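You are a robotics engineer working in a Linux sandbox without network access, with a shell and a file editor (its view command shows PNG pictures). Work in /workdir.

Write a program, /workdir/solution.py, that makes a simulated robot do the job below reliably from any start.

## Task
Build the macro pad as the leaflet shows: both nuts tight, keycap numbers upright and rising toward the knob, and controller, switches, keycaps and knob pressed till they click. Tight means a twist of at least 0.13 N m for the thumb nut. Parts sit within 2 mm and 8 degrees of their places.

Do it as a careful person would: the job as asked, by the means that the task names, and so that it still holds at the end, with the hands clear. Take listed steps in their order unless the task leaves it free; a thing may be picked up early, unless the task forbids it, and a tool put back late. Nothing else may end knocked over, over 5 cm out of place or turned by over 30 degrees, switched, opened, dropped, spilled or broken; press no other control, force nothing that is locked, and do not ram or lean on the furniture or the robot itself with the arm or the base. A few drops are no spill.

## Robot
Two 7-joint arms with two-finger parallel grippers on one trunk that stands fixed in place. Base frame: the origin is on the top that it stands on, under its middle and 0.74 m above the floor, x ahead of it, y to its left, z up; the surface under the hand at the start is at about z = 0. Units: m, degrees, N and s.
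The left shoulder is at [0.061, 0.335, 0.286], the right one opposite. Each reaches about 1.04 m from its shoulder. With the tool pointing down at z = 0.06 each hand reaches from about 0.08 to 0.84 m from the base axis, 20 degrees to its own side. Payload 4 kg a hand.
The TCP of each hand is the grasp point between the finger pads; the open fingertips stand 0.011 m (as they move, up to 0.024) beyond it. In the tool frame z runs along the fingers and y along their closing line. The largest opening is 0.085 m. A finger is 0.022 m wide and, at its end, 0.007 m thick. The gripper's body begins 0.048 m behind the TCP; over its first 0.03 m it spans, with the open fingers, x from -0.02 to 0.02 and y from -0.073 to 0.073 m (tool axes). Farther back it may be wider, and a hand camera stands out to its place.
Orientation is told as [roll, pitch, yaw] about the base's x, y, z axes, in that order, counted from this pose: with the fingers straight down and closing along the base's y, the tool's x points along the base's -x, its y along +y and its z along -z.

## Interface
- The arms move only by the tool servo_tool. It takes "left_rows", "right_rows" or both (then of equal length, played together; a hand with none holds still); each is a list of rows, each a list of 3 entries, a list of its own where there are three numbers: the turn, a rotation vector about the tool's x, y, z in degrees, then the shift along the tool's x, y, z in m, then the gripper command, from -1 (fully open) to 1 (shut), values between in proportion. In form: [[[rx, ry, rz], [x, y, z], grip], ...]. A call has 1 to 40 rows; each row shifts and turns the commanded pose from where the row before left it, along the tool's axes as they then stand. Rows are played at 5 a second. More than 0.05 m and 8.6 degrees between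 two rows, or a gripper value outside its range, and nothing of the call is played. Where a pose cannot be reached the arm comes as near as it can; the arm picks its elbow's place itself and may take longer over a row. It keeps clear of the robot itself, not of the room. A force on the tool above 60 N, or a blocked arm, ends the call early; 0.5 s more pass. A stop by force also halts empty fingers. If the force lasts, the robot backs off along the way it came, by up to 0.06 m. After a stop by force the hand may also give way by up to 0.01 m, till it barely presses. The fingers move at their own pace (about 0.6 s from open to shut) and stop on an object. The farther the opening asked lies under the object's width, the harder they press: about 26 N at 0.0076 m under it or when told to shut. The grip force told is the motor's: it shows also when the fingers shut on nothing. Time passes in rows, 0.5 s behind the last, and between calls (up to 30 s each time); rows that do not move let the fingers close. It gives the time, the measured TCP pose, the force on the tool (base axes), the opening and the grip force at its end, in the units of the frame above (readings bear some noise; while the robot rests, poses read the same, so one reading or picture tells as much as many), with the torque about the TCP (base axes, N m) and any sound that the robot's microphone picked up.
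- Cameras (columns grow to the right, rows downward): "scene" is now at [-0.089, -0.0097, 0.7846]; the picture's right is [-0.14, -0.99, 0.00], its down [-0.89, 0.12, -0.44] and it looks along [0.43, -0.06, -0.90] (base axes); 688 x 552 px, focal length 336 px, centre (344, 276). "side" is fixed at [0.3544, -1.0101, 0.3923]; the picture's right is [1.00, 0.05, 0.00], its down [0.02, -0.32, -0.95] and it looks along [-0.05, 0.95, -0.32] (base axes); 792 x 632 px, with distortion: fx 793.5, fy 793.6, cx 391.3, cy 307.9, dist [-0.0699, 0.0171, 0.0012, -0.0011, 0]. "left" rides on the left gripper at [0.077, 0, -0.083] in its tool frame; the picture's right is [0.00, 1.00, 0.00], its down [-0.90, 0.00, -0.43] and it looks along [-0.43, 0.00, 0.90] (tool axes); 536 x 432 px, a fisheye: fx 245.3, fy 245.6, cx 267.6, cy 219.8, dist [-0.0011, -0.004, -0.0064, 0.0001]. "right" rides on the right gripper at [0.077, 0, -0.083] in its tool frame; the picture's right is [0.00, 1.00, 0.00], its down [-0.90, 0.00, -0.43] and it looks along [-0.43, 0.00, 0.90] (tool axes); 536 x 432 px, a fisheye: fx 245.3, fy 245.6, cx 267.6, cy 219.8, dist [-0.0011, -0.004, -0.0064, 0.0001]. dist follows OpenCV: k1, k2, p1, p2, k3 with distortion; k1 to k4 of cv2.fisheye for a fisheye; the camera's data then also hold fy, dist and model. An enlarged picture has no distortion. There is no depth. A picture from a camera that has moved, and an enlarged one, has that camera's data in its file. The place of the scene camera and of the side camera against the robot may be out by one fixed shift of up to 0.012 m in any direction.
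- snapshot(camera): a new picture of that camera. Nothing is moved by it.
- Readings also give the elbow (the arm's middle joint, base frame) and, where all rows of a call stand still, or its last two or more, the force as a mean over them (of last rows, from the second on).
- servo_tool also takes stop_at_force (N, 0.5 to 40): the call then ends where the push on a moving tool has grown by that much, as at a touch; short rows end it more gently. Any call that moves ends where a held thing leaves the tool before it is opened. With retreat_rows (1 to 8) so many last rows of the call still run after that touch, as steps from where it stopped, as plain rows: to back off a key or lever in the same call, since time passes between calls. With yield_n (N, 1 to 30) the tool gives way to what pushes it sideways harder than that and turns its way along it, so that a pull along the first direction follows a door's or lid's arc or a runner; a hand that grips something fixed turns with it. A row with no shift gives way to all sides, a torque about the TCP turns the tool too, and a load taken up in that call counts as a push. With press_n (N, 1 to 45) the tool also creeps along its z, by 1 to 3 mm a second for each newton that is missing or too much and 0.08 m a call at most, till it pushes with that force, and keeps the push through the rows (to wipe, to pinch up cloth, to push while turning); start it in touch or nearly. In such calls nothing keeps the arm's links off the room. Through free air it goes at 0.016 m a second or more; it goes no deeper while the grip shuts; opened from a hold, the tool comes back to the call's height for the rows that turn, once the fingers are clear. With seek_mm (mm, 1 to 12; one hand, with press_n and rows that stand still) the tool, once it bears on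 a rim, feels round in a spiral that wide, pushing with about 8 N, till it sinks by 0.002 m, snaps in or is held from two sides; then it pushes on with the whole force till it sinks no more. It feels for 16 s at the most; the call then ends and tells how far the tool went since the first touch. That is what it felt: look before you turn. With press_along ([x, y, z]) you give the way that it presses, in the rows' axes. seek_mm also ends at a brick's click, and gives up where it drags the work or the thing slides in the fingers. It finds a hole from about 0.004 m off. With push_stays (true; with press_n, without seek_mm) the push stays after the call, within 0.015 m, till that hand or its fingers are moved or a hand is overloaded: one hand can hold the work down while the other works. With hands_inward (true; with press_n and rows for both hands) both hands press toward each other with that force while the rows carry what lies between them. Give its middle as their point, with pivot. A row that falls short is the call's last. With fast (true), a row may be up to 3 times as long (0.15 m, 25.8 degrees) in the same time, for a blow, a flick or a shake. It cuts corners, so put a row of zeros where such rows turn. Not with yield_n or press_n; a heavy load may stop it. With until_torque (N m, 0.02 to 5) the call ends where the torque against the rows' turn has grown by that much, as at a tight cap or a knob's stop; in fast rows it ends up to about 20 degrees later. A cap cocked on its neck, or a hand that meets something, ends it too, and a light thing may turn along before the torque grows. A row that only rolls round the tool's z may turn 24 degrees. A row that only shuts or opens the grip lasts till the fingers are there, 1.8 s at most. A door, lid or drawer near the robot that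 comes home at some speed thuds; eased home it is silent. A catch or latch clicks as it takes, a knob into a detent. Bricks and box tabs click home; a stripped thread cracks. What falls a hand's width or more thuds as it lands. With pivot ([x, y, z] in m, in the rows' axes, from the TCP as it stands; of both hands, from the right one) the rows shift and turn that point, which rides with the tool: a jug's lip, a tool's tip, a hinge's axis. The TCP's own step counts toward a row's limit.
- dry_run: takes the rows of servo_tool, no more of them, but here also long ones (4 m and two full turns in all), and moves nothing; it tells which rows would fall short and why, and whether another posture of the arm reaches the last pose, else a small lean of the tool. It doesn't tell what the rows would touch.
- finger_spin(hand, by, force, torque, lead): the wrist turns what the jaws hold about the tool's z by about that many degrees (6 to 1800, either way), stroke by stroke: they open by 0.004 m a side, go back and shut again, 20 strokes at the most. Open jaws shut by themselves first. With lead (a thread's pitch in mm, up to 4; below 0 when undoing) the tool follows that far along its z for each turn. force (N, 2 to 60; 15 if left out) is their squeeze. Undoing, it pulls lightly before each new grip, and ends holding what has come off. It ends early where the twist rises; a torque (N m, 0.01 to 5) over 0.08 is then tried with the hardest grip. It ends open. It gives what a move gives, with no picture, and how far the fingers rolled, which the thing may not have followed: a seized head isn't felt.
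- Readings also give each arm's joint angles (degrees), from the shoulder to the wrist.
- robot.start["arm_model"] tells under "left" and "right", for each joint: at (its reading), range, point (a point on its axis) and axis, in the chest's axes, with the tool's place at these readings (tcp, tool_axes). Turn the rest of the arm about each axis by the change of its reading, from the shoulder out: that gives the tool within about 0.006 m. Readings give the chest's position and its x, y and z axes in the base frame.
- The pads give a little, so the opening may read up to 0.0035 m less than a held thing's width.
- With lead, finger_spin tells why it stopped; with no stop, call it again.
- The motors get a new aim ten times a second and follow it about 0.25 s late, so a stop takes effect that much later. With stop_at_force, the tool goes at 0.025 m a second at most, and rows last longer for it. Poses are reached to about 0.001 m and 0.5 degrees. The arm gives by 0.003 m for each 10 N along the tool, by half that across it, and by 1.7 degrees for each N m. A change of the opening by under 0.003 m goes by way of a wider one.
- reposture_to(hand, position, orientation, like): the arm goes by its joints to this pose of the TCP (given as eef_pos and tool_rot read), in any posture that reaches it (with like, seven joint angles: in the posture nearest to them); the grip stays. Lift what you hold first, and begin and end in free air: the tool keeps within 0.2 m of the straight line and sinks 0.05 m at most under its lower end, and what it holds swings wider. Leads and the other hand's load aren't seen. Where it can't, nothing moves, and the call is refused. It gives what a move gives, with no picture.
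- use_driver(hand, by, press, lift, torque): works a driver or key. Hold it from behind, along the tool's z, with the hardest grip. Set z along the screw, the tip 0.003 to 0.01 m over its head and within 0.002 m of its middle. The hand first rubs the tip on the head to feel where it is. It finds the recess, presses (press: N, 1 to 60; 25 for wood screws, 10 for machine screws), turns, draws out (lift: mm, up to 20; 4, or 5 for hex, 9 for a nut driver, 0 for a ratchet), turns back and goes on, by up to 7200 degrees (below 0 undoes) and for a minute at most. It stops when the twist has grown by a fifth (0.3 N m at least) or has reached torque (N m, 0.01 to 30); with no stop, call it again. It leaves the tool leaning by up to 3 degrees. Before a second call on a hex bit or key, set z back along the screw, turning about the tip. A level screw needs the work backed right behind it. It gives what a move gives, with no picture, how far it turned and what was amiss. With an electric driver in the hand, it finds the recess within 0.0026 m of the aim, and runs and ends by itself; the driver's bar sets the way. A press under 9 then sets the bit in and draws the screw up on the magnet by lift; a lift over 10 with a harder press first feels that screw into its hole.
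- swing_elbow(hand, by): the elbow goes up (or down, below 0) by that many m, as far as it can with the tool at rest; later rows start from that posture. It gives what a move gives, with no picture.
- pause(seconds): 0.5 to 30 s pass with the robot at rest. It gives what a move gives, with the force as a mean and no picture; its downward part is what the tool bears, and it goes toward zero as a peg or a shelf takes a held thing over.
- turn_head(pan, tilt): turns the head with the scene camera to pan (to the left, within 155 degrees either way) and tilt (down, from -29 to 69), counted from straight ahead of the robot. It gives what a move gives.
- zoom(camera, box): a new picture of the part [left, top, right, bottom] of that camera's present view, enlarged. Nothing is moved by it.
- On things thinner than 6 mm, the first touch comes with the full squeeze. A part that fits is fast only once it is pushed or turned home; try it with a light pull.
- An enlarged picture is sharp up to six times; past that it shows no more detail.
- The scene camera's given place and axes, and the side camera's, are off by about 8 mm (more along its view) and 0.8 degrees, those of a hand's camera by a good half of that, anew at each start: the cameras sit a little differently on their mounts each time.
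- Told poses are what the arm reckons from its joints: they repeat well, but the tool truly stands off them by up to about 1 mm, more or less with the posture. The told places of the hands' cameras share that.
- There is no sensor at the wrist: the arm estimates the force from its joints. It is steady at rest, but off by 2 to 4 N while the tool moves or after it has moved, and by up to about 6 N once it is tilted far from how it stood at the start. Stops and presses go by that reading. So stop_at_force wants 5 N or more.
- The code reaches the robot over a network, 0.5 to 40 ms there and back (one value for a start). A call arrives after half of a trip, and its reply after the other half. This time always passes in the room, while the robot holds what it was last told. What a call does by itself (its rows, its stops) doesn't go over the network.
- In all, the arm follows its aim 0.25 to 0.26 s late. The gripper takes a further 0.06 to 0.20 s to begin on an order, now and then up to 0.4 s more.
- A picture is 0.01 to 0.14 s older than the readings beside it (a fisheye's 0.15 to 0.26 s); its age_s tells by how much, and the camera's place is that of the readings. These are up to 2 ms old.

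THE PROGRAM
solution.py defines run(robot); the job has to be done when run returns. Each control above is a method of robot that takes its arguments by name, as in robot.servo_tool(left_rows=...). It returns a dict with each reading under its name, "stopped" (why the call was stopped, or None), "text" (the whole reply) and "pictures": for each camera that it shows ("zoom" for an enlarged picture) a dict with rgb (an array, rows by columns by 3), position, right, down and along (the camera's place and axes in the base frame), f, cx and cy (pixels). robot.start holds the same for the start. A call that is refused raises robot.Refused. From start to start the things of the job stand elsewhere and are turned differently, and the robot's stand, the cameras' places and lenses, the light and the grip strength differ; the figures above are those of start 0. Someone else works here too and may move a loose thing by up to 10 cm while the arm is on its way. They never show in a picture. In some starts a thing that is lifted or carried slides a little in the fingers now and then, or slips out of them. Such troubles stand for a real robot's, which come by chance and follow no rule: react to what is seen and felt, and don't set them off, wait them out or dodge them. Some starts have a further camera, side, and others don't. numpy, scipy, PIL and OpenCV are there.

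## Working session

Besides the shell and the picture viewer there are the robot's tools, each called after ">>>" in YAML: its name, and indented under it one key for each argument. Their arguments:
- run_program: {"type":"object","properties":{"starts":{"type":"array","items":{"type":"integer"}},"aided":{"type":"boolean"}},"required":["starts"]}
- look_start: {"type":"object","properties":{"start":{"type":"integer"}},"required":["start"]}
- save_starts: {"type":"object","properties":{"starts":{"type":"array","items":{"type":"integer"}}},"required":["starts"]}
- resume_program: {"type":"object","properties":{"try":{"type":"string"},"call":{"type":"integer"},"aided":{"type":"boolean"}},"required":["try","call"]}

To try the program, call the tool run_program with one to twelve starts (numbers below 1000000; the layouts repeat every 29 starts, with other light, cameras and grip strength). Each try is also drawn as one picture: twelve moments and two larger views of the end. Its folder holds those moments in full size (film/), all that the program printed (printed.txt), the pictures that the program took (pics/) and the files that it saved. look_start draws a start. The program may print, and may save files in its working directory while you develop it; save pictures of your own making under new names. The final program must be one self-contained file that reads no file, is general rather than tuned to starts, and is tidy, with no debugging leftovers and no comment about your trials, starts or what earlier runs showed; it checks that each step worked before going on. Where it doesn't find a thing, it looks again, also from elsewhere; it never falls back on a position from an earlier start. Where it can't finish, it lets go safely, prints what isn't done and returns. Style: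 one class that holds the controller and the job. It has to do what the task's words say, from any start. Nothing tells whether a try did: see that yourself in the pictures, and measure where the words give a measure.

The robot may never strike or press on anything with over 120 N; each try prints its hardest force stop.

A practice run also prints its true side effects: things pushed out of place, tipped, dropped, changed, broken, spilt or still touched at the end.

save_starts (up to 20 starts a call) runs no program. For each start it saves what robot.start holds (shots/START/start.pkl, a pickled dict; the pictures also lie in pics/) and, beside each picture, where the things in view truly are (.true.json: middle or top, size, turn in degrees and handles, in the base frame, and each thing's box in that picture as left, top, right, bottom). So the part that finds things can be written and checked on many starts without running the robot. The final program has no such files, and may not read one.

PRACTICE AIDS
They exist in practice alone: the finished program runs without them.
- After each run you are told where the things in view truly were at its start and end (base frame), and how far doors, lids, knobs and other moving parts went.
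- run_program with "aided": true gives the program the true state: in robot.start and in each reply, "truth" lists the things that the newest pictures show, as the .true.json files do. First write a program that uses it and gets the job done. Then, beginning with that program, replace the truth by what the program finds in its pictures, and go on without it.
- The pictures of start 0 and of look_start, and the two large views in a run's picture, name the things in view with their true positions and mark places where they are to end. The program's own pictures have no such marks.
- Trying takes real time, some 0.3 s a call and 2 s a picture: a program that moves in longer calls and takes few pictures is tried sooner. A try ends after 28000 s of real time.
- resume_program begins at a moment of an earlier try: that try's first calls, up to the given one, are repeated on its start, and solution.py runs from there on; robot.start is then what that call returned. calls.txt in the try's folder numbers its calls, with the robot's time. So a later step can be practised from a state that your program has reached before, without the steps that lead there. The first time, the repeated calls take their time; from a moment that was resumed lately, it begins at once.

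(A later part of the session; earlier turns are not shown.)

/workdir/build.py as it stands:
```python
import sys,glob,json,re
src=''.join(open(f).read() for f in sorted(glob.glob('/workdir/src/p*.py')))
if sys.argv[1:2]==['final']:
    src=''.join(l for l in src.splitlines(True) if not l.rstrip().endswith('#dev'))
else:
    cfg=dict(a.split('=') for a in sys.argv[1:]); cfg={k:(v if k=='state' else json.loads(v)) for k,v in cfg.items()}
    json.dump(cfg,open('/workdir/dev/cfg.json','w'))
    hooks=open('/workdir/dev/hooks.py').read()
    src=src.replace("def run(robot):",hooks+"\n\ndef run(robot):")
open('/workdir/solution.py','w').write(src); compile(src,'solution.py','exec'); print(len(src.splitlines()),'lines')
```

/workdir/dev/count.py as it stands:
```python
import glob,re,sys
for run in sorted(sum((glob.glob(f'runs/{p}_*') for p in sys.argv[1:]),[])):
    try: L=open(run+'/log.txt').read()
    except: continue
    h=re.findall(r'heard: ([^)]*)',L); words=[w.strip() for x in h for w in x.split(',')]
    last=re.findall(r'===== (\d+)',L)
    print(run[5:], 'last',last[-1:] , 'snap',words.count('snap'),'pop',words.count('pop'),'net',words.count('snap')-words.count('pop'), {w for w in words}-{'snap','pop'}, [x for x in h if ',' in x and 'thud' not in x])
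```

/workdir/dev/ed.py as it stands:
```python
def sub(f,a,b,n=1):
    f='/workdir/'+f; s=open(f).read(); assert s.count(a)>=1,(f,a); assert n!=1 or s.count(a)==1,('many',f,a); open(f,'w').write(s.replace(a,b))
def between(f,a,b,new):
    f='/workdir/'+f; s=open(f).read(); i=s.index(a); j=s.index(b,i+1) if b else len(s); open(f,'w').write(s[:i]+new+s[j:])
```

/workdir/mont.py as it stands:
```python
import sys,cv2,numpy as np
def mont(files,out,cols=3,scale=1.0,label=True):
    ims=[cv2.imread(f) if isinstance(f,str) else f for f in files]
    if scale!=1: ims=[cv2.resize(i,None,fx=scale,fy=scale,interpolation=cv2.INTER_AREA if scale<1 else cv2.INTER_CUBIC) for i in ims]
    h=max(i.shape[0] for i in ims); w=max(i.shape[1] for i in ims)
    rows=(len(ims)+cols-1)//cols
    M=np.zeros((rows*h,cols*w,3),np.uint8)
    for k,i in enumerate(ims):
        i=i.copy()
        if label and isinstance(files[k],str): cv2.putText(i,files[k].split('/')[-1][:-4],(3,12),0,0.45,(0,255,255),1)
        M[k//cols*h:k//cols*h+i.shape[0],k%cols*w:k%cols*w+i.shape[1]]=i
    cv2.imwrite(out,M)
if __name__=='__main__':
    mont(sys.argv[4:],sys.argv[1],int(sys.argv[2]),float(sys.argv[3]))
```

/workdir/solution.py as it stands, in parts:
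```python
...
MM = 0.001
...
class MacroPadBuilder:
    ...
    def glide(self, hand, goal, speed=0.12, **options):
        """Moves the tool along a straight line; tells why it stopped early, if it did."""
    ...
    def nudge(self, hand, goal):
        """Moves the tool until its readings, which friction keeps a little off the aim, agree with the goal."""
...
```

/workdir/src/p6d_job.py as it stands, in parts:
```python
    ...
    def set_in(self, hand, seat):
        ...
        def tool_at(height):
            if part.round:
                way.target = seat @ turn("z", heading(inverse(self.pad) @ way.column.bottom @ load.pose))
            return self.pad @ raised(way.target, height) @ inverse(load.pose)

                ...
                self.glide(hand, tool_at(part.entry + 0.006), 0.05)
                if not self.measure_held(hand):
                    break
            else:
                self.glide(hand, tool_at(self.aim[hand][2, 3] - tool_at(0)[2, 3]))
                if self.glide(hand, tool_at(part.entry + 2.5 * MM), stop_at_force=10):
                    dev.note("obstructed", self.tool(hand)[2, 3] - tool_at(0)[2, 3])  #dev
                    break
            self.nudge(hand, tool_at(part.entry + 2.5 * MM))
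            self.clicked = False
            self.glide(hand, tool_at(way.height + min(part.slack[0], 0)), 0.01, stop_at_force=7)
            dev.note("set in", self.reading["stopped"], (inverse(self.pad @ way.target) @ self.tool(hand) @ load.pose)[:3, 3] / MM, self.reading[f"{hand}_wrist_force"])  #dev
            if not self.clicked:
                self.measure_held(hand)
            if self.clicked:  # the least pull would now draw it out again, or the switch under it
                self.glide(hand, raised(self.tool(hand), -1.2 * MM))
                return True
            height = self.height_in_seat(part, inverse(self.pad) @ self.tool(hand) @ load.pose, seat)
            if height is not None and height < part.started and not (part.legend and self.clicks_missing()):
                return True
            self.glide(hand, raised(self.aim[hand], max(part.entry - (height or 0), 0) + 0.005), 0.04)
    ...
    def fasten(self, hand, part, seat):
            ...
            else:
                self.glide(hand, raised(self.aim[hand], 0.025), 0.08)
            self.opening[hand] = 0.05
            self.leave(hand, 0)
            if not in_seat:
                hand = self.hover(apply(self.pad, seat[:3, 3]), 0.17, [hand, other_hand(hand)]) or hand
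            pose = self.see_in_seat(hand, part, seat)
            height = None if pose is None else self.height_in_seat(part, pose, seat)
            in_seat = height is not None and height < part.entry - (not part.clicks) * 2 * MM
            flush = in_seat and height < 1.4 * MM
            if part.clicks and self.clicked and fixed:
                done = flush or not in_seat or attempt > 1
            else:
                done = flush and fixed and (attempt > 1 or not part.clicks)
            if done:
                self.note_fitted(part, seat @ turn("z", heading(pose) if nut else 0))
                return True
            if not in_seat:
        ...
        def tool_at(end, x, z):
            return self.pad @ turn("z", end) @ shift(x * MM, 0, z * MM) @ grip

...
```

```bash
cd /workdir; python3 dev/count.py 058; tail -60 runs/058_start80/log.txt | cut -c1-220; grep -v '#dev' src/p6d_job.py | sed -n 325,460p; grep -n "def touching" -A16 src/*.py
```

```text
058_start22 last ['18'] snap 14 pop 0 net 14 set() []
058_start51 last ['18'] snap 14 pop 0 net 14 set() []
058_start80 last ['16'] snap 13 pop 1 net 12 {'thud'} []
c1454 t1998 r2416 legend 0.433 [284.2 430.8 29.9] yaw -152.1 tilt 0.8
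c1459 t2003 r2420 1459_pad 0.706 [-0.38 0.09 -0.04] [325.6 453.5 -0.1] yaw -149.1 tilt 0.1
c1459 t2003 r2420 1459_seated 0.743 [0.1 0.0 4.7] yaw -2.8 tilt 2.4
c1459 t2003 r2420 off [0.11 0.01 4.69] 2.377 2.802
c1459 t2003 r2421 grasp left seat (-152 11) 4 0.509 4.223 4.550 0.040 [1 26 34 130 -21 41 -159]
c1463 t2022 r2432 1463_close 0.570 [284.1 430.5 31.7] yaw -151.7 tilt 0.3
c1465 t2026 r2434 down None [0.09 0.29 -0.40] (0.000 -0.300 0.800)
c1466 t2027 r2435 shut 0.017 36.600 (0.000 0.300 1.000)
c1467 t2028 r2437 TEXT servo_tool (heard: pop)
c1471 t2030 r2440 1471_held 0.797 [-0.41 0.38 0.63] [-2.02 0.24 -0.06] 0.017
c1471 t2030 r2440 seating 0.172 0.002 0.040 [-2 26 34 131 -24 41 -156] 169.212
c1474 t2032 r2442 1474_held 0.789 [-0.31 -0.02 -0.06] [0.09 0.15 0.26] 0.017
c1478 t2035 r2446 1478_held 0.814 [-0.11 0.09 -0.05] [0.20 0.12 0.12] 0.017
c1478 t2035 r2446 1478_pad 0.580 [0.44 0.27 0.10] [326.0 453.7 0.0] yaw -149.0 tilt 0.0
c1478 t2035 r2446 berth 4.546
c1485 t2041 r2452 set in None [0.05 0.41 3.70] (1.100 0.200 5.400)
c1487 t2042 r2455 1487_held 0.746 [-0.02 -0.12 -0.01] [-0.12 -0.09 -0.12] 0.017
c1487 t2042 r2455 off [0.04 0.53 3.71] 0.595 0.155
c1488 t2043 r2457 seating 0.177 0.002 0.040 [-2 26 34 131 -24 41 -157] 169.410
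c1492 t2046 r2461 1492_held 0.796 [0.38 -0.93 -0.06] [3.31 0.02 0.66] 0.017
c1492 t2046 r2461 1492_pad 0.608 [0.00 -0.22 -0.17] [326.0 453.5 -0.2] yaw -149.0 tilt 0.0
c1492 t2046 r2461 berth 4.066
c1497 t2050 r2466 set in None [0.18 0.45 2.80] (0.200 -0.100 0.400)
c1499 t2051 r2469 1499_held 0.784 [0.03 0.09 0.10] [-0.10 -0.17 0.04] 0.017
c1499 t2051 r2469 off [0.15 0.41 2.61] 0.411 0.068
c1504 t2058 r2475 press 24 0.264 (-1.000 -0.600 18.900) 0.000 165.000
c1509 t2062 r2479 1509_pad 0.684 [-0.08 -0.29 0.39] [326.0 453.2 0.2] yaw -149.1 tilt 0.1
c1509 t2062 r2479 1509_seated 0.698 [0.0 -0.0 1.0] yaw -0.6 tilt 0.5
c1509 t2062 r2479 off [0.04 -0.05 0.96] 0.523 0.550
c1516 t2075 r2489 press 24 -0.241 (-0.900 1.200 20.000) 0.000 165.000
c1517 t2076 r2490 press 32 -0.441 (-1.100 0.800 25.100) 0.000 165.000
c1522 t2080 r2495 1522_pad 0.716 [-0.41 -0.55 -0.30] [325.6 452.7 -0.1] yaw -149.2 tilt 0.1
c1522 t2080 r2495 1522_seated 0.741 [-0.2 -0.1 0.7] yaw -0.7 tilt 0.3
c1522 t2080 r2495 off [-0.22 -0.14 0.68] 0.347 0.749
c1532 t2091 r2505 press 24 0.433 (-1.700 -1.700 22.900) 0.000 165.000
c1533 t2092 r2507 press 32 0.333 (-2.100 -1.500 29.100) 0.000 165.000
c1538 t2096 r2513 1538_pad 0.683 [-0.14 0.89 0.47] [325.4 453.6 0.4] yaw -148.8 tilt 0.1
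c1538 t2096 r2513 1538_seated 0.761 [-0.1 0.2 0.5] yaw -1.2 tilt 0.1
c1538 t2096 r2513 off [-0.13 0.19 0.47] 0.100 1.210
c1543 t2102 r2519 press 24 -0.271 (-0.500 -1.300 18.900) 0.000 165.000
c1553 t2111 r2529 press 24 -0.509 (-2.800 -1.900 17.200) 0.000 180.000
c1562 t2122 r2540 press 24 -0.739 (-2.700 -0.900 16.000) 0.000 180.000
c1570 t2132 r2550 press 24 -0.665 (-1.300 -1.900 14.100) 0.000 180.000
c1578 t2139 r2557 press 24 -0.889 (-2.700 -1.600 15.200) 0.000 180.000
c1586 t2149 r2565 press 24 -0.715 (-2.300 -1.100 14.200) 0.000 180.000
c1594 t2162 r2577 press 24 -0.662 (-2.300 -1.800 11.700) 0.000 180.000
c1601 t2170 r2587 press 24 -0.071 (0.300 -1.400 15.700) 0.000 165.000
c1602 t2171 r2588 press 32 -0.271 (0.100 0.000 23.300) 0.000 165.000
c1612 t2183 r2602 press 24 -0.809 (-0.600 -1.800 17.100) 0.000 180.000
c1613 t2184 r2604 press 32 -0.909 (-2.600 -2.600 25.800) 0.000 180.000
c1624 t2196 r2617 press 24 -0.739 (-3.600 -0.700 19.100) 0.000 180.000
c1625 t2196 r2618 press 32 -0.739 (-4.500 -1.200 24.500) 0.000 180.000
c1632 t2203 r2626 press 24 -0.665 (-3.500 -3.000 16.400) 0.000 180.000
c1633 t2204 r2628 press 32 -0.765 (-5.000 -3.000 24.400) 0.000 180.000
c1642 t2217 r2643 press 24 -0.489 (-1.200 -1.100 13.900) 0.000 180.000
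c1643 t2218 r2644 press 32 -0.589 (-2.700 -2.000 23.000) 0.000 180.000
c1654 t2230 r2656 press 24 -0.815 (-1.900 -0.600 14.400) 0.000 180.000
c1655 t2231 r2657 press 32 -0.915 (-3.500 -0.800 19.000) 0.000 180.000
c1662 t2238 r2666 press 24 -0.862 (-2.700 -1.600 13.000) 0.000 180.000
c1663 t2238 r2668 press 32 -0.962 (-4.500 -2.400 19.900) 0.000 180.000

    def press_loosened(self):
        """While a click is missing, presses the fitted parts again, the likeliest first."""
        def unlikeliness(top):
            part, seat = top
            places = self.pops or [apply(self.pad, self.fitted[-1][1][:3, 3])]
            return min(np.linalg.norm((place - (self.pad @ seat)[:3, 3])[:2]) for place in places) + 0.03 * part.legend

        tops = {tuple(np.round(seat[:2, 3], 3)): (part, seat) for part, seat in self.fitted if part.clicks}
        for hard, (part, seat) in itertools.product((False, True), sorted(tops.values(), key=unlikeliness)):
            for _ in range(8):
                pops, self.clicked = len(self.pops), False
                if self.clicks_missing():
                    self.leave(self.press(min(HANDS, key=self.is_parked), part, seat, hard), 0)
                if len(self.pops) == pops:
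                    break
        self.pops = []

    def strip_key(self):
        """Takes the last keycap off again, since a switch that is loose under its cap does not click home."""
        cap, seat = next(fitted for fitted in self.fitted[::-1] if fitted[0].legend)
        switch, socket, width = self.kit.switch, seat @ shift(z=-6.5 * MM), 17.5 * MM
        grips = [self.pad @ seat @ upright_tool((4.5 * MM, 0, 2.5 * MM + finger_reach(width)), by) for by in (0, 180)]
        column = self.reach_for(min(HANDS, key=self.is_parked), [(grip, 0) for grip in grips], width + 9 * MM)
        hand, grip, clicks, self.lost_at = column.hand, inverse(self.pad) @ column.bottom, self.clicks, None
        if self.see_in_seat(hand, cap, seat) is not None:
            self.nudge(hand, raised(self.pad @ grip, 0.012))
            self.glide(hand, self.pad @ grip, 0.012, stop_at_force=6)
            self.set_opening(hand, 0)
            self.held[hand] = Record(part=cap, pose=inverse(grip) @ seat, width=width)
        self.leave(hand)
        self.fitted = [(part, at) for part, at in self.fitted if distance(at, socket) > 0.008]
        self.update_assembly()
        if self.holds(hand) and self.clicks > clicks - 2:
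            self.whereabouts[switch.name] = self.shed_switch(hand, inverse(socket) @ grip)
        self.whereabouts[cap.name] = self.put_down(hand) if self.holds(hand) else self.lost_at
        hand = self.hover(apply(self.pad, socket[:3, 3]), 0.17, [hand, other_hand(hand)]) or hand
        pose = self.see_in_seat(hand, switch, socket)
        if pose is not None and self.height_in_seat(switch, pose, socket) is not None:
            self.note_fitted(switch, socket)
            self.pops = []

    def shed_switch(self, hand, grip):
        """Hooks the rim of the switch in the held keycap under an end of the board and draws the cap off it.

        Given the tool's pose in the switch's frame; tells where the switch falls.
        """
        def tool_at(end, x, z):
            return self.pad @ turn("z", end) @ shift(x * MM, 0, z * MM) @ grip

        load, clicks = self.held[hand], self.clicks
        columns = {end: self.column(hand, tool_at(end, 136, 16), load.width, 0.03, load) for end in (0, 180)}
        end = min(columns, key=lambda end: self.effort(columns[end]) if columns[end] else np.inf)
        if columns[end] is None or not self.enter(columns[end]):
            raise RuntimeError("a loose switch cannot be got out of its keycap")
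        for x in (131.5, 130.5, 129.5):
            if self.clicks == clicks and self.holds(hand):
                self.glide(hand, tool_at(end, 136, 46), 0.08)
                self.glide(hand, tool_at(end, 136, 22), 0.05)
                self.glide(hand, tool_at(end, 136, 14), 0.01, stop_at_force=6)
                self.glide(hand, tool_at(end, x, 15.7), 0.01)
                self.glide(hand, tool_at(end, x, 24), 0.01)
        self.leave(hand)
        return tool_at(end, 150, 0)[:3, 3] * (1, 1, 0)

    # ------------------------------------------------------------ the job

    def remaining(self):
        """The parts that are still to be fitted, each with its seat, in the leaflet's order."""
        kit = self.kit
        parts = [kit.board, kit.plate, kit.nut, kit.controller, kit.switch, *kit.caps, kit.knob]
        return [(part, seat) for part in parts for seat in part.seats
                if not any(other is part and distance(at, seat) < MM for other, at in self.fitted)]

    def build(self):
        if self.pad is None:
            for hand in HANDS:
                self.park(hand)
                self.calibrate(hand)
            self.survey()
            self.update_assembly()
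            self.find_pad()
            self.correct_scene_camera()
        strips = 0
        for _ in range(60):
            if self.clicks_missing() and strips < 6 and any(part.legend for part, _ in self.fitted):
                self.strip_key()
                strips += 1
            elif self.clicks_missing():
                self.unclicked += self.clicks_missing()
            elif self.remaining():
                self.install(*self.remaining()[0])
            else:
                break
            self.press_loosened()

    def withdraw(self):
        """Lays down whatever is still held and takes both hands away from the table."""
        for hand in HANDS:
            if self.holds(hand):
                self.leave(hand)
                self.put_down(hand)
            self.leave(hand, 0)
            self.park(hand)

    def run(self):
        for work in (self.build, self.withdraw):
            try:
                work()
            except (RuntimeError, ValueError, IndexError, self.robot.Refused) as trouble:
                print(f"Cannot go on: {trouble}.")
        left, loose = [part.name for part, _ in self.remaining()], self.unclicked + self.clicks_missing()
        if left:
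            print(f"Not fitted: {', '.join(left)}.")
        if loose:
            print(f"Parts that are in place but not clicked home: {loose}.")
        if not left and not loose:
            print("The macro pad is built.")


def run(robot):
    builder = MacroPadBuilder(robot)
    builder.run()
src/p6c_carry.py:244:    def touching(self, point, rise, aside=0.0):
src/p6c_carry.py-245-        """Tool poses with the tips of the shut fingers that far above a point, each with a cost."""
src/p6c_carry.py-246-        tools = []
src/p6c_carry.py-247-        for by, lean in itertools.product(range(0, 360, 30), (0, 15, -15, 30, 45)):
src/p6c_carry.py-248-            tool = upright_tool((0, 0, 0), heading(self.pad) + by, lean)
src/p6c_carry.py-249-            tool = shift(*(point - apply(tool, (-7.4 * MM * np.sign(lean), aside, finger_reach(0))))) @ tool
src/p6c_carry.py-250-            gap = gaps(self.assembly, apply(inverse(self.pad) @ tool, fingertips(0))).min()
src/p6c_carry.py-251-            repeats = sum(abs(tool[:3, 1] @ failed[:3, 1]) > 0.7 for failed in self.failed_presses[-3:])
src/p6c_carry.py-252-            crowded = 0.3 * max(2 - gap / MM, 0) + 2 * max(2 - self.berth(inverse(self.pad) @ tool, 0), 0) * (aside > 0)
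src/p6c_carry.py-253-            tools.append((raised(tool, rise), 0.02 * abs(lean) + crowded + 0.7 * repeats))
src/p6c_carry.py-254-        return tools
src/p6c_carry.py-255-
src/p6c_carry.py-256-    def drag(self, part, found):
src/p6c_carry.py-257-        """Draws a part that is hard to grip toward free table, with the fingertips on it; tells where it then is."""
src/p6c_carry.py-258-        room, points = self.free_room(), apply(found.pose, part.model.points[::3])
src/p6c_carry.py-259-        step = max((0.04 * turn("z", by)[:3, 0] for by in range(0, 360, 15)),
src/p6c_carry.py-260-                   key=lambda step: sum(np.minimum(room(points + share * step), 0.025).mean() for share in (0.4, 1)))
```

```bash
cd /workdir; for s in 22 51 80; do echo == $s; grep -n "=====" runs/058_start$s/log.txt | cut -c1-60 | tr '\n' ' '; echo; awk "/===== 3 /,/===== 4 /" runs/058_start$s/log.txt | grep -E "stroke|turned|roll|screw" | tail -14 | cut -c1-160; done
```

```text
== 22
5:c21 t32 r35 ===== 0 board 24:c62 t85 r114 ===== 1 plate 51:c121 t137 r197 ===== 2 nut 145:c274 t323 r460 ===== 3 nut 290:c537 t746 r1022 ===== 4 controller 312:c582 t812 r1109 ===== 5 switch 333:c627 t873 r1180 ===== 6 switch 354:c668 t925 r1235 ===== 7 switch 374:c706 t978 r1295 ===== 8 switch 401:c774 t1086 r1411 ===== 9 switch 429:c847 t1189 r1505 ===== 10 switch 450:c890 t1240 r1556 ===== 11 keycap F1 472:c931 t1294 r1610 ===== 12 keycap F2 494:c977 t1349 r1660 ===== 13 keycap F3 516:c1016 t1406 r1713 ===== 14 keycap F4 540:c1065 t1469 r1771 ===== 15 keycap F5 562:c1104 t1515 r1820 ===== 16 keycap F6 584:c1147 t1563 r1882 ===== 17 knob 604:c1190 t1619 r1960 ===== 18 None 
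c495 t688 r944 stroke 101.250 0.011 8.510 16.800 1 0 - -148.576
c495 t688 r944 roll -105 60 [-11.90 32.50 4 128.50 4.80 38.50 10.30]
c498 t692 r954 stroke 56.250 -0.035 8.056 16.800 0 0 - -149.077
c498 t692 r954 roll -160 5 [3.90 29.80 2.20 138.90 33.30 28 21.60]
c510 t710 r973 stroke 56.250 0.155 8.114 18.000 1 0 - -148.798
c510 t710 r973 roll -55 110 [-25.40 32.60 8.50 128.90 -15.60 39.50 -0.90]
c513 t715 r980 stroke 56.250 -0.125 0.220 17.200 0 1 - -149.227
c513 t715 r980 roll -115 55 [-10.40 32.30 2.80 129.50 8.80 37.30 13.80]
c516 t718 r986 stroke 33.750 -0.129 3.253 18.000 0 2 - -149.748
c516 t718 r986 roll -145 15 [-0.90 30.60 1.50 135.70 25.50 30.90 20.50]
c528 t736 r1006 stroke 56.250 0.163 1.783 18.000 1 2 - -149.469
c528 t736 r1006 roll -60 110 [-25.10 32.60 8.70 128.60 -14.80 39.70 -0.80]
c531 t740 r1015 stroke 56.250 -0.219 3.959 17.700 0 3 - -150.459
c537 t746 r1022 ===== 4 controller
== 51
5:c21 t32 r31 ===== 0 board 24:c63 t77 r101 ===== 1 plate 43:c103 t117 r164 ===== 2 nut 144:c274 t340 r464 ===== 3 nut 316:c593 t810 r1099 ===== 4 controller 338:c638 t876 r1175 ===== 5 switch 365:c693 t953 r1249 ===== 6 switch 389:c743 t1036 r1341 ===== 7 switch 409:c781 t1094 r1402 ===== 8 switch 437:c850 t1196 r1509 ===== 9 switch 459:c903 t1268 r1574 ===== 10 switch 481:c948 t1328 r1629 ===== 11 keycap F1 507:c997 t1391 r1686 ===== 12 keycap F2 533:c1099 t1562 r1814 ===== 13 keycap F3 555:c1142 t1618 r1891 ===== 14 keycap F4 578:c1185 t1668 r1960 ===== 15 keycap F5 601:c1232 t1751 r2084 ===== 16 keycap F6 623:c1272 t1797 r2145 ===== 17 knob 643:c1312 t1852 r2213 ===== 18 None 
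c542 t748 r997 stroke 56.250 1.726 0.538 17.000 1 0 - -149.704
c542 t748 r997 roll -50 50 [20.80 37.80 43.10 130.70 -23.70 41 -130.60]
c555 t763 r1020 stroke 56.250 0.076 0.301 17.800 1 0 - -149.169
c555 t763 r1020 roll -60 45 [22.30 37.40 42.20 131.40 -21.80 39.10 -128.40]
c558 t767 r1030 stroke 33.750 0.197 0.839 16.600 0 1 - -149.078
c558 t767 r1030 roll -90 10 [30.60 34.10 38.70 138.30 -10.40 26.40 -115.90]
c569 t781 r1052 stroke 56.250 0.113 2.202 17.000 1 1 - -149.065
c569 t781 r1052 roll -60 40 [22.10 37.20 42.20 131.60 -21.80 39.10 -128.40]
c572 t785 r1061 stroke 33.750 0.240 1.603 16.600 0 2 - -148.889
c572 t785 r1061 roll -90 5 [31.20 34.10 39 138.50 -10.30 26.10 -116.40]
c584 t801 r1083 stroke 56.250 0.138 0.017 17.000 1 2 - -148.922
c584 t801 r1083 roll -55 40 [23 37.50 42.50 131.60 -21.90 38.90 -128.90]
c587 t805 r1093 stroke 33.750 0.146 0.064 16.600 0 3 - -148.790
c593 t810 r1099 ===== 4 controller
== 80
5:c21 t32 r30 ===== 0 board 24:c65 t78 r104 ===== 1 plate 87:c217 t250 r316 ===== 2 nut 177:c367 t431 r583 ===== 3 nut 362:c734 t944 r1270 ===== 4 controller 384:c778 t1007 r1347 ===== 5 switch 405:c821 t1068 r1407 ===== 6 switch 427:c866 t1128 r1469 ===== 7 switch 464:c956 t1269 r1590 ===== 8 switch 492:c1019 t1369 r1677 ===== 9 switch 513:c1058 t1422 r1726 ===== 10 switch 553:c1159 t1595 r1945 ===== 11 keycap F1 585:c1220 t1685 r2074 ===== 12 keycap F2 607:c1260 t1743 r2154 ===== 13 keycap F3 642:c1324 t1827 r2248 ===== 14 keycap F4 664:c1364 t1879 r2306 ===== 15 keycap F5 688:c1411 t1946 r2370 ===== 16 keycap F6 
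c692 t888 r1192 stroke 33.750 -0.072 10.630 16.800 0 0 - -148.317
c692 t888 r1192 roll -145 5 [-33 39.90 -44.80 134.40 53.20 49.30 165.90]
c705 t906 r1215 stroke 56.250 0.268 1.365 16.800 1 0 - -148.313
c705 t906 r1215 roll -60 95 [-55.60 38.30 -34.90 128.20 19.90 39.90 138.90]
c708 t911 r1223 stroke 56.250 0.088 9.487 16.800 0 0 - -148.285
c708 t911 r1223 roll -115 40 [-40.90 40.60 -41.90 128.50 40.60 48.80 156.30]
c711 t914 r1229 stroke 33.750 -0.331 1.428 17.700 0 1 - -148.785
c711 t914 r1229 roll -150 5 [-33.30 40.50 -45.80 134.60 54.30 49.90 165.80]
c722 t930 r1248 stroke 56.250 0.118 2.806 18.000 1 1 - -148.752
c722 t930 r1248 roll -55 95 [-57 38 -34.70 128.60 18.90 39.10 137.60]
c725 t935 r1257 stroke 56.250 0.097 0.864 17.100 0 2 - -148.844
c725 t935 r1257 roll -110 40 [-42.70 40.50 -41.90 128.30 39.60 48.30 155.60]
c728 t938 r1263 stroke 33.750 -0.046 1.025 18.000 0 3 - -149.229
c734 t944 r1270 ===== 4 controller
```

```bash
cd /workdir; for d in runs/054_*; do tail -1 $d/log.txt | cut -c1-24; done | tr '\n' ';'; echo; awk "/===== 16 /,0" runs/058_start80/log.txt | head -36 | cut -c1-170; python3 build.py final; python3 -m py_compile solution.py && echo ok; awk 'length>120' solution.py | wc -l; grep -n -i -E "dev\b|debug|open\(|pickle|truth|start [0-9]|trial" solution.py; python3 -m pyflakes solution.py 2>&1 | head; md5sum solution.py
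```

```text
c1223 t1874 r2947 ===== ;c1133 t1649 r2792 ===== ;c1204 t1843 r3076 ===== ;c1042 t1528 r2818 ===== ;c1174 t1732 r2769 ===== ;c1149 t1664 r2807 ===== ;c1040 t1443 r2430 ===== ;c1033 t1485 r2599 ===== ;c1246 t1614 r2893 ===== ;c1474 t2301 r3429 ===== ;c1652 t2280 r3446 ===== ;c1075 t1592 r2793 ===== ;
c1411 t1946 r2370 ===== 16 keycap F6
c1415 t1951 r2375 1415_keycapF6 0.771 0.627 0.603 [250.1 145.5 0.6] yaw 29.6 tilt 0.2
c1415 t1951 r2375 rivals (-0.004 -0.004 -0.004 -0.004 0.111 0.627)
c1415 t1951 r2375 legend 0.434 [250.1 145.5 0.6] yaw -150.4 tilt 0.2
c1415 t1951 r2375 grasp left seat (30 -10) 4 0.509 1.295 1.936 0.047 [32 21 0 133 -17 32 -47]
c1419 t1959 r2381 1419_close 0.792 [250.0 145.7 0.4] yaw -150.3 tilt 0.2
c1421 t1963 r2383 down None [-0.36 0.36 -0.31] (0.400 -2.400 0.100)
c1422 t1964 r2383 shut 0.017 36.900 (0.200 -2.100 0.000)
c1427 t1968 r2387 1427_held 0.858 [-0.17 0.13 1.32] [-0.19 0.02 -0.21] 0.017
c1427 t1968 r2387 seating 0.172 0.002 0.042 [-25 23 0 130 -1 37 -5] 169.598
c1430 t1972 r2392 1430_held 0.845 [-0.09 0.05 0.25] [-0.42 -0.18 -0.16] 0.017
c1434 t1975 r2395 1434_held 0.875 [0.18 -0.21 -0.17] [0.46 -0.05 0.17] 0.017
c1434 t1975 r2395 1434_pad 0.672 [-0.93 -0.01 -0.66] [325.0 453.1 -0.5] yaw -149.1 tilt 0.1
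c1434 t1975 r2395 berth 4.124
c1437 t1978 r2398 TEXT servo_tool (heard: snap)
c1441 t1981 r2404 set in stopped in row 3 (left [-0.51 -0.15 8.53] (0.400 0.900 4.000)
c1441 t1981 r2404 off [-0.51 -0.15 8.53] 0.523 0.053
c1442 t1982 r2405 STOP servo_tool stopped in row 1 (left hand): the held thing left the tool; the commanded pose is now the measured one (([0.28 0.43 0.07] [-25.20 25.50 
c1450 t1996 r2412 1450_pad 0.697 [0.99 0.32 0.47] [326.0 453.4 -0.1] yaw -149.1 tilt 0.1
c1450 t1996 r2412 1450_seated 0.737 [0.2 0.0 4.5] yaw -2.9 tilt 2.4
c1450 t1996 r2412 off [0.19 0.01 4.49] 2.362 2.931
c1454 t1998 r2416 1454_keycapF6 0.676 0.585 1.121 [284.2 430.8 29.9] yaw 27.9 tilt 0.8
c1454 t1998 r2416 rivals (0.000 -0.000 0.000 -0.000 0.127 0.585)
c1454 t1998 r2416 legend 0.433 [284.2 430.8 29.9] yaw -152.1 tilt 0.8
c1459 t2003 r2420 1459_pad 0.706 [-0.38 0.09 -0.04] [325.6 453.5 -0.1] yaw -149.1 tilt 0.1
c1459 t2003 r2420 1459_seated 0.743 [0.1 0.0 4.7] yaw -2.8 tilt 2.4
c1459 t2003 r2420 off [0.11 0.01 4.69] 2.377 2.802
c1459 t2003 r2421 grasp left seat (-152 11) 4 0.509 4.223 4.550 0.040 [1 26 34 130 -21 41 -159]
c1463 t2022 r2432 1463_close 0.570 [284.1 430.5 31.7] yaw -151.7 tilt 0.3
c1465 t2026 r2434 down None [0.09 0.29 -0.40] (0.000 -0.300 0.800)
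c1466 t2027 r2435 shut 0.017 36.600 (0.000 0.300 1.000)
c1467 t2028 r2437 TEXT servo_tool (heard: pop)
c1471 t2030 r2440 1471_held 0.797 [-0.41 0.38 0.63] [-2.02 0.24 -0.06] 0.017
c1471 t2030 r2440 seating 0.172 0.002 0.040 [-2 26 34 131 -24 41 -156] 169.212
c1474 t2032 r2442 1474_held 0.789 [-0.31 -0.02 -0.06] [0.09 0.15 0.26] 0.017
c1478 t2035 r2446 1478_held 0.814 [-0.11 0.09 -0.05] [0.20 0.12 0.12] 0.017
2135 lines
ok
0
python3.13: No module named pyflakes
7e448cbf222eab1e5b66fdb4356d74bb  solution.py
```

```bash
cd /workdir; sed -n 1434,1446p runs/058_start80/calls.txt | cut -c1-260; ls runs/058_start80/pics | grep -E "^14(3|4|5|7)[0-9].*png"; awk "/===== 15 /,/===== 16 /" runs/058_start80/log.txt | tail -9 | cut -c1-170; python3 mont.py /tmp/m80.png 3 0.8 $(ls runs/058_start80/pics/14{3,4,5,7}*zoom.png | head -9)
```

```text
1434 1975.2 s zoom
1435 1976.2 s servo_tool
1436 1977.0 s servo_tool
1437 1977.8 s servo_tool
1438 1978.5 s servo_tool
1439 1979.2 s servo_tool
1440 1979.9 s servo_tool
1441 1981.2 s servo_tool
1442 1982.2 s servo_tool
1443 1983.1 s servo_tool
1444 1983.8 s servo_tool
1445 1984.7 s servo_tool
1446 1985.8 s servo_tool
1430_zoom.png
1433_zoom.png
1434_zoom.png
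1438_zoom.png
1446_zoom.png
1451_zoom.png
1455_zoom.png
1478_zoom.png
c1393 t1928 r2354 set in None [0.14 0.07 2.21] (1.000 -0.400 0.200)
c1395 t1929 r2356 1395_held 0.818 [0.25 0.15 0.36] [0.11 0.02 -0.04] 0.018
c1395 t1929 r2356 off [0.51 0.05 2.14] 0.128 0.239
c1406 t1942 r2366 TEXT servo_tool (heard: snap)
c1406 t1942 r2366 press 24 0.142 (-1.800 -1.400 20.400) 0.000 165.000
c1411 t1946 r2369 1411_pad 0.669 [-0.43 -0.57 0.31] [325.9 453.1 0.1] yaw -149.2 tilt 0.1
c1411 t1946 r2370 1411_seated 0.726 [0.0 -0.0 0.9] yaw 0.5 tilt 0.6
c1411 t1946 r2370 off [0.02 -0.05 0.90] 0.635 0.457
c1411 t1946 r2370 ===== 16 keycap F6
```

View /tmp/m80.png

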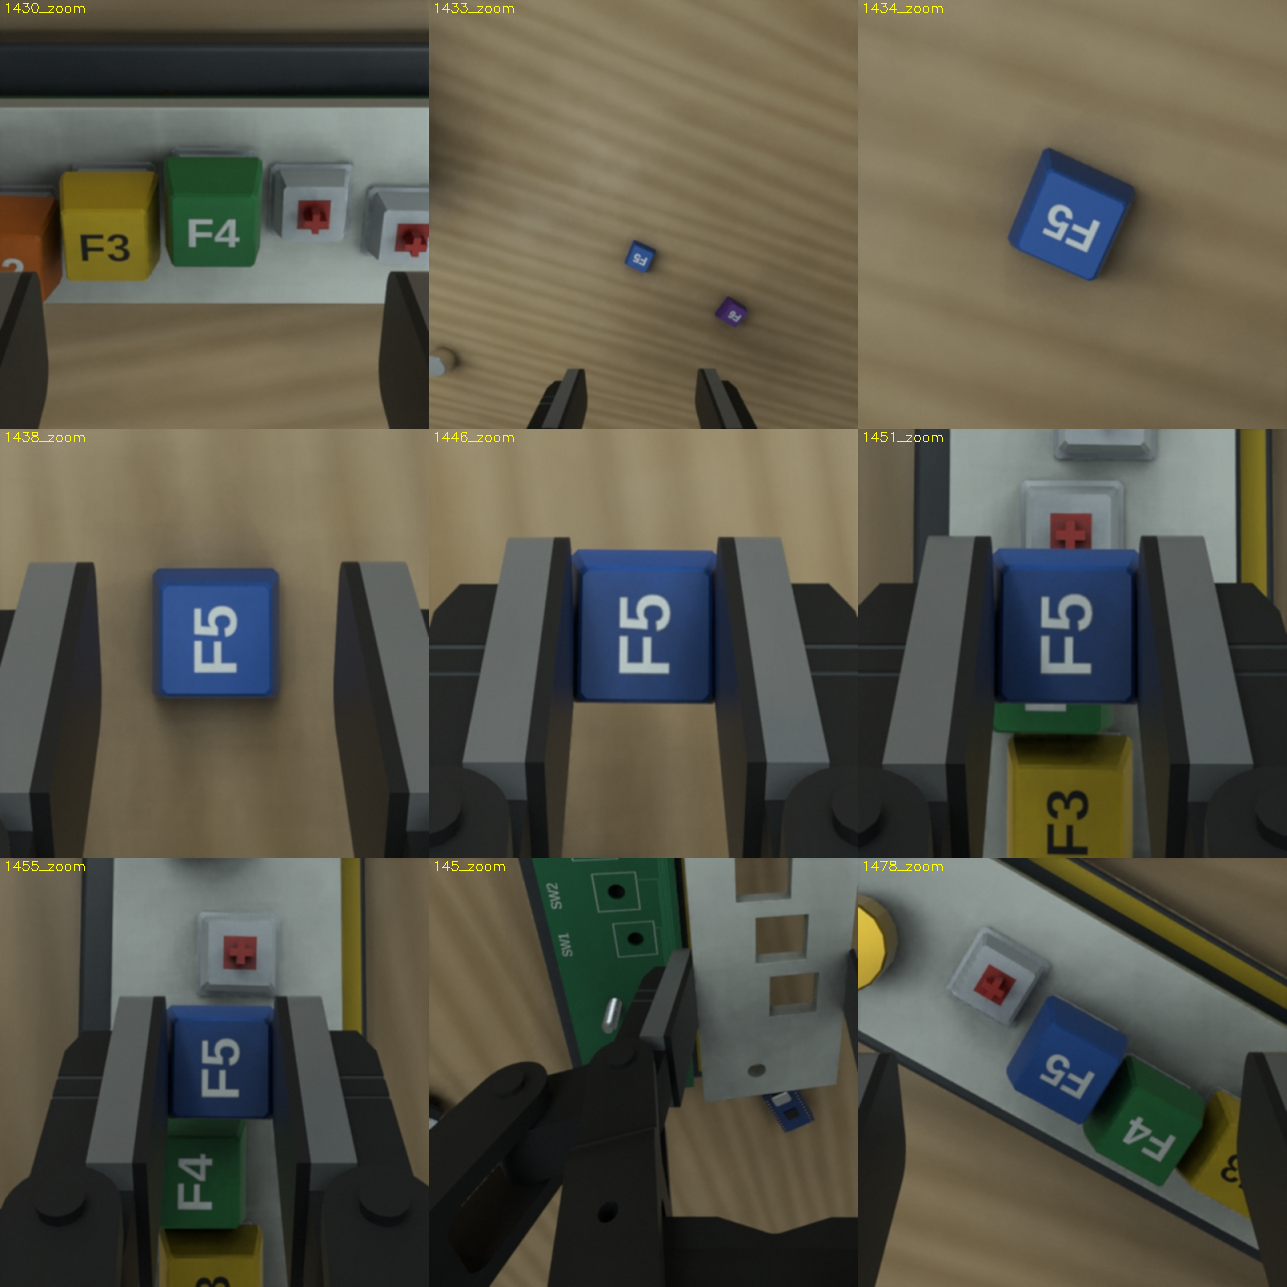

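```bash
cd /workdir; python3 mont.py /tmp/m80.png 3 0.8 $(ls runs/058_start80/pics/1{49,50,51,52,53,54}?_zoom.png | sed -n 2,10p); grep -n "def measure_held" -A26 src/p6c_carry.py src/p6b_look.py | grep -v '#dev' | cut -d- -f3- | cut -c1-140
```

```text
src/p6c_carry.py:113:    def measure_held(self, hand, views=None):
        """Measures the held part anew, for it may have slid or swung between the pads; tells whether it could."""
        if not self.holds(hand):
            return False
        load, views = self.held[hand], views or self.look_at_held(hand)
        part, tool = load.part, self.tool(hand)
        if self.fitted and tool[2, 3] < 0.07:
            for view in views:
                view.covers = [view.covers[0], (self.assembly, self.pad)]
        best = fit_in_fingers(load, tool, views)
        clear = match(part.model, best, views)
        if clear > 0.85 * part.clear:
            load.pose, load.clear = inverse(tool) @ best, clear
        return clear > 0.85 * part.clear

    def look_again(self, hand, part, found):
        """The part's pose as seen from just above it; None if it is no longer there."""
        view = self.look(hand, apply(found.pose, part.middle), 2.2 if part.long else 6)
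        if part.long:
            pose = fit(part.model, found.pose, [view], (3, 3, 3, 2, 2, 2))
        else:
            view.covers.append((self.assembly, raised(self.pad, -MM)))
            starts = [shift(*np.multiply(step, 2 * MM)) @ found.pose
                      for step in itertools.product(range(-2, 3), range(-2, 3), range(-1, 2))]
            pose = search(part.model, starts, [view], (2, 2, 1, 1, 1, 3), 4)
```

View /tmp/m80.png

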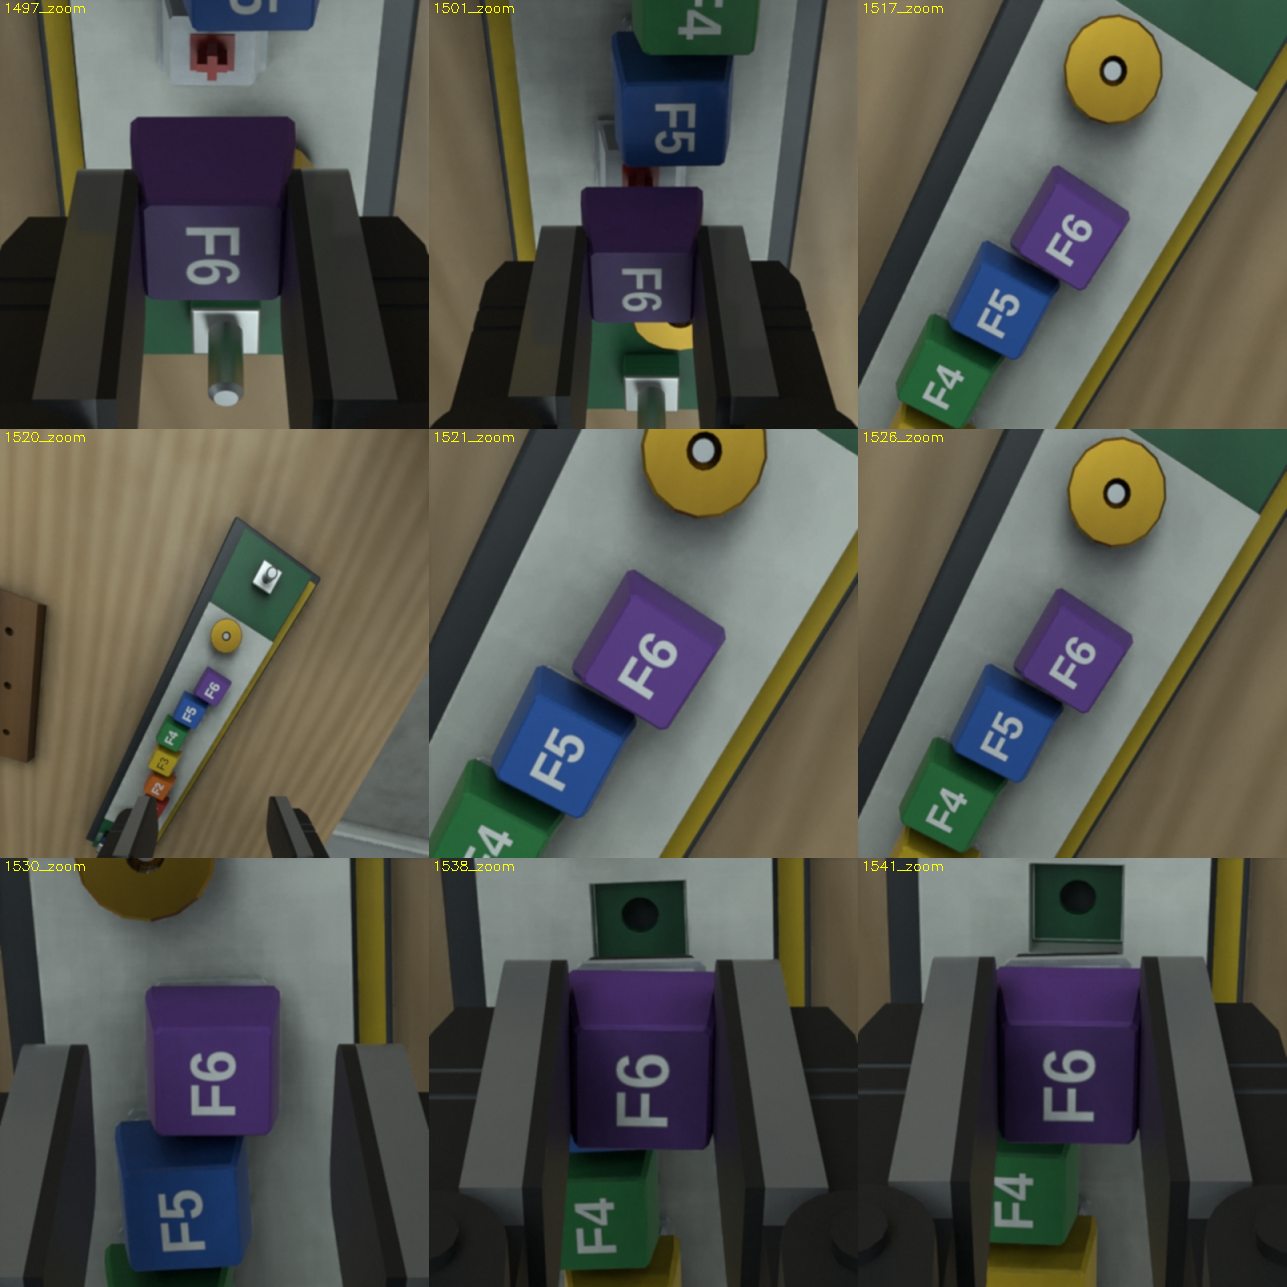

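```bash
cd /workdir; cat > /tmp/e2.py <<'E'
exec(open('/workdir/dev/ed.py').read())
sub('src/p6d_job.py','''            self.nudge(hand, tool_at(part.entry + 2.5 * MM))
            self.clicked = False
''','''            self.nudge(hand, tool_at(part.entry + 2.5 * MM))
''')
sub('src/p6d_job.py','''            if part.long:
                self.glide(hand, tool_at(part.entry + 0.014))
''','''            self.clicked = False
            if part.long:
                self.glide(hand, tool_at(part.entry + 0.014))
''')
sub('src/p6d_job.py','''            in_seat = height is not None and height < part.entry - (not part.clicks) * 2 * MM
''','''            caught = part.clicks and self.clicked and not fixed
            in_seat = height is not None and (caught or height < part.entry - (not part.clicks) * 2 * MM)
''')
E
python3 /tmp/e2.py && python3 build.py final && python3 -m py_compile solution.py && awk 'length>120' solution.py | wc -l; grep -n -i -E "dev\b|debug|open\(|pickle|truth|trial" solution.py; diff <(cat /tmp/final_057.py) solution.py | grep -c '^[<>]'; grep -n -B3 -A10 "caught = " solution.py; cp solution.py /tmp/final_059.py; rm -rf /tmp/src_059; cp -r src /tmp/src_059; md5sum solution.py; ls runs | grep -E "start(29[0-9]|3[01][0-9])$"
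```

```text
2136 lines
0
124
1994-                hand = self.hover(apply(self.pad, seat[:3, 3]), 0.17, [hand, other_hand(hand)]) or hand
1995-            pose = self.see_in_seat(hand, part, seat)
1996-            height = None if pose is None else self.height_in_seat(part, pose, seat)
1997:            caught = part.clicks and self.clicked and not fixed
1998-            in_seat = height is not None and (caught or height < part.entry - (not part.clicks) * 2 * MM)
1999-            flush = in_seat and height < 1.4 * MM
2000-            if part.clicks and self.clicked and fixed:
2001-                done = flush or not in_seat or attempt > 1
2002-            else:
2003-                done = flush and fixed and (attempt > 1 or not part.clicks)
2004-            if done:
2005-                self.note_fitted(part, seat @ turn("z", heading(pose) if nut else 0))
2006-                return True
2007-            if not in_seat:
53a61c2d7d6f32a8177961cafeea300a  solution.py
```

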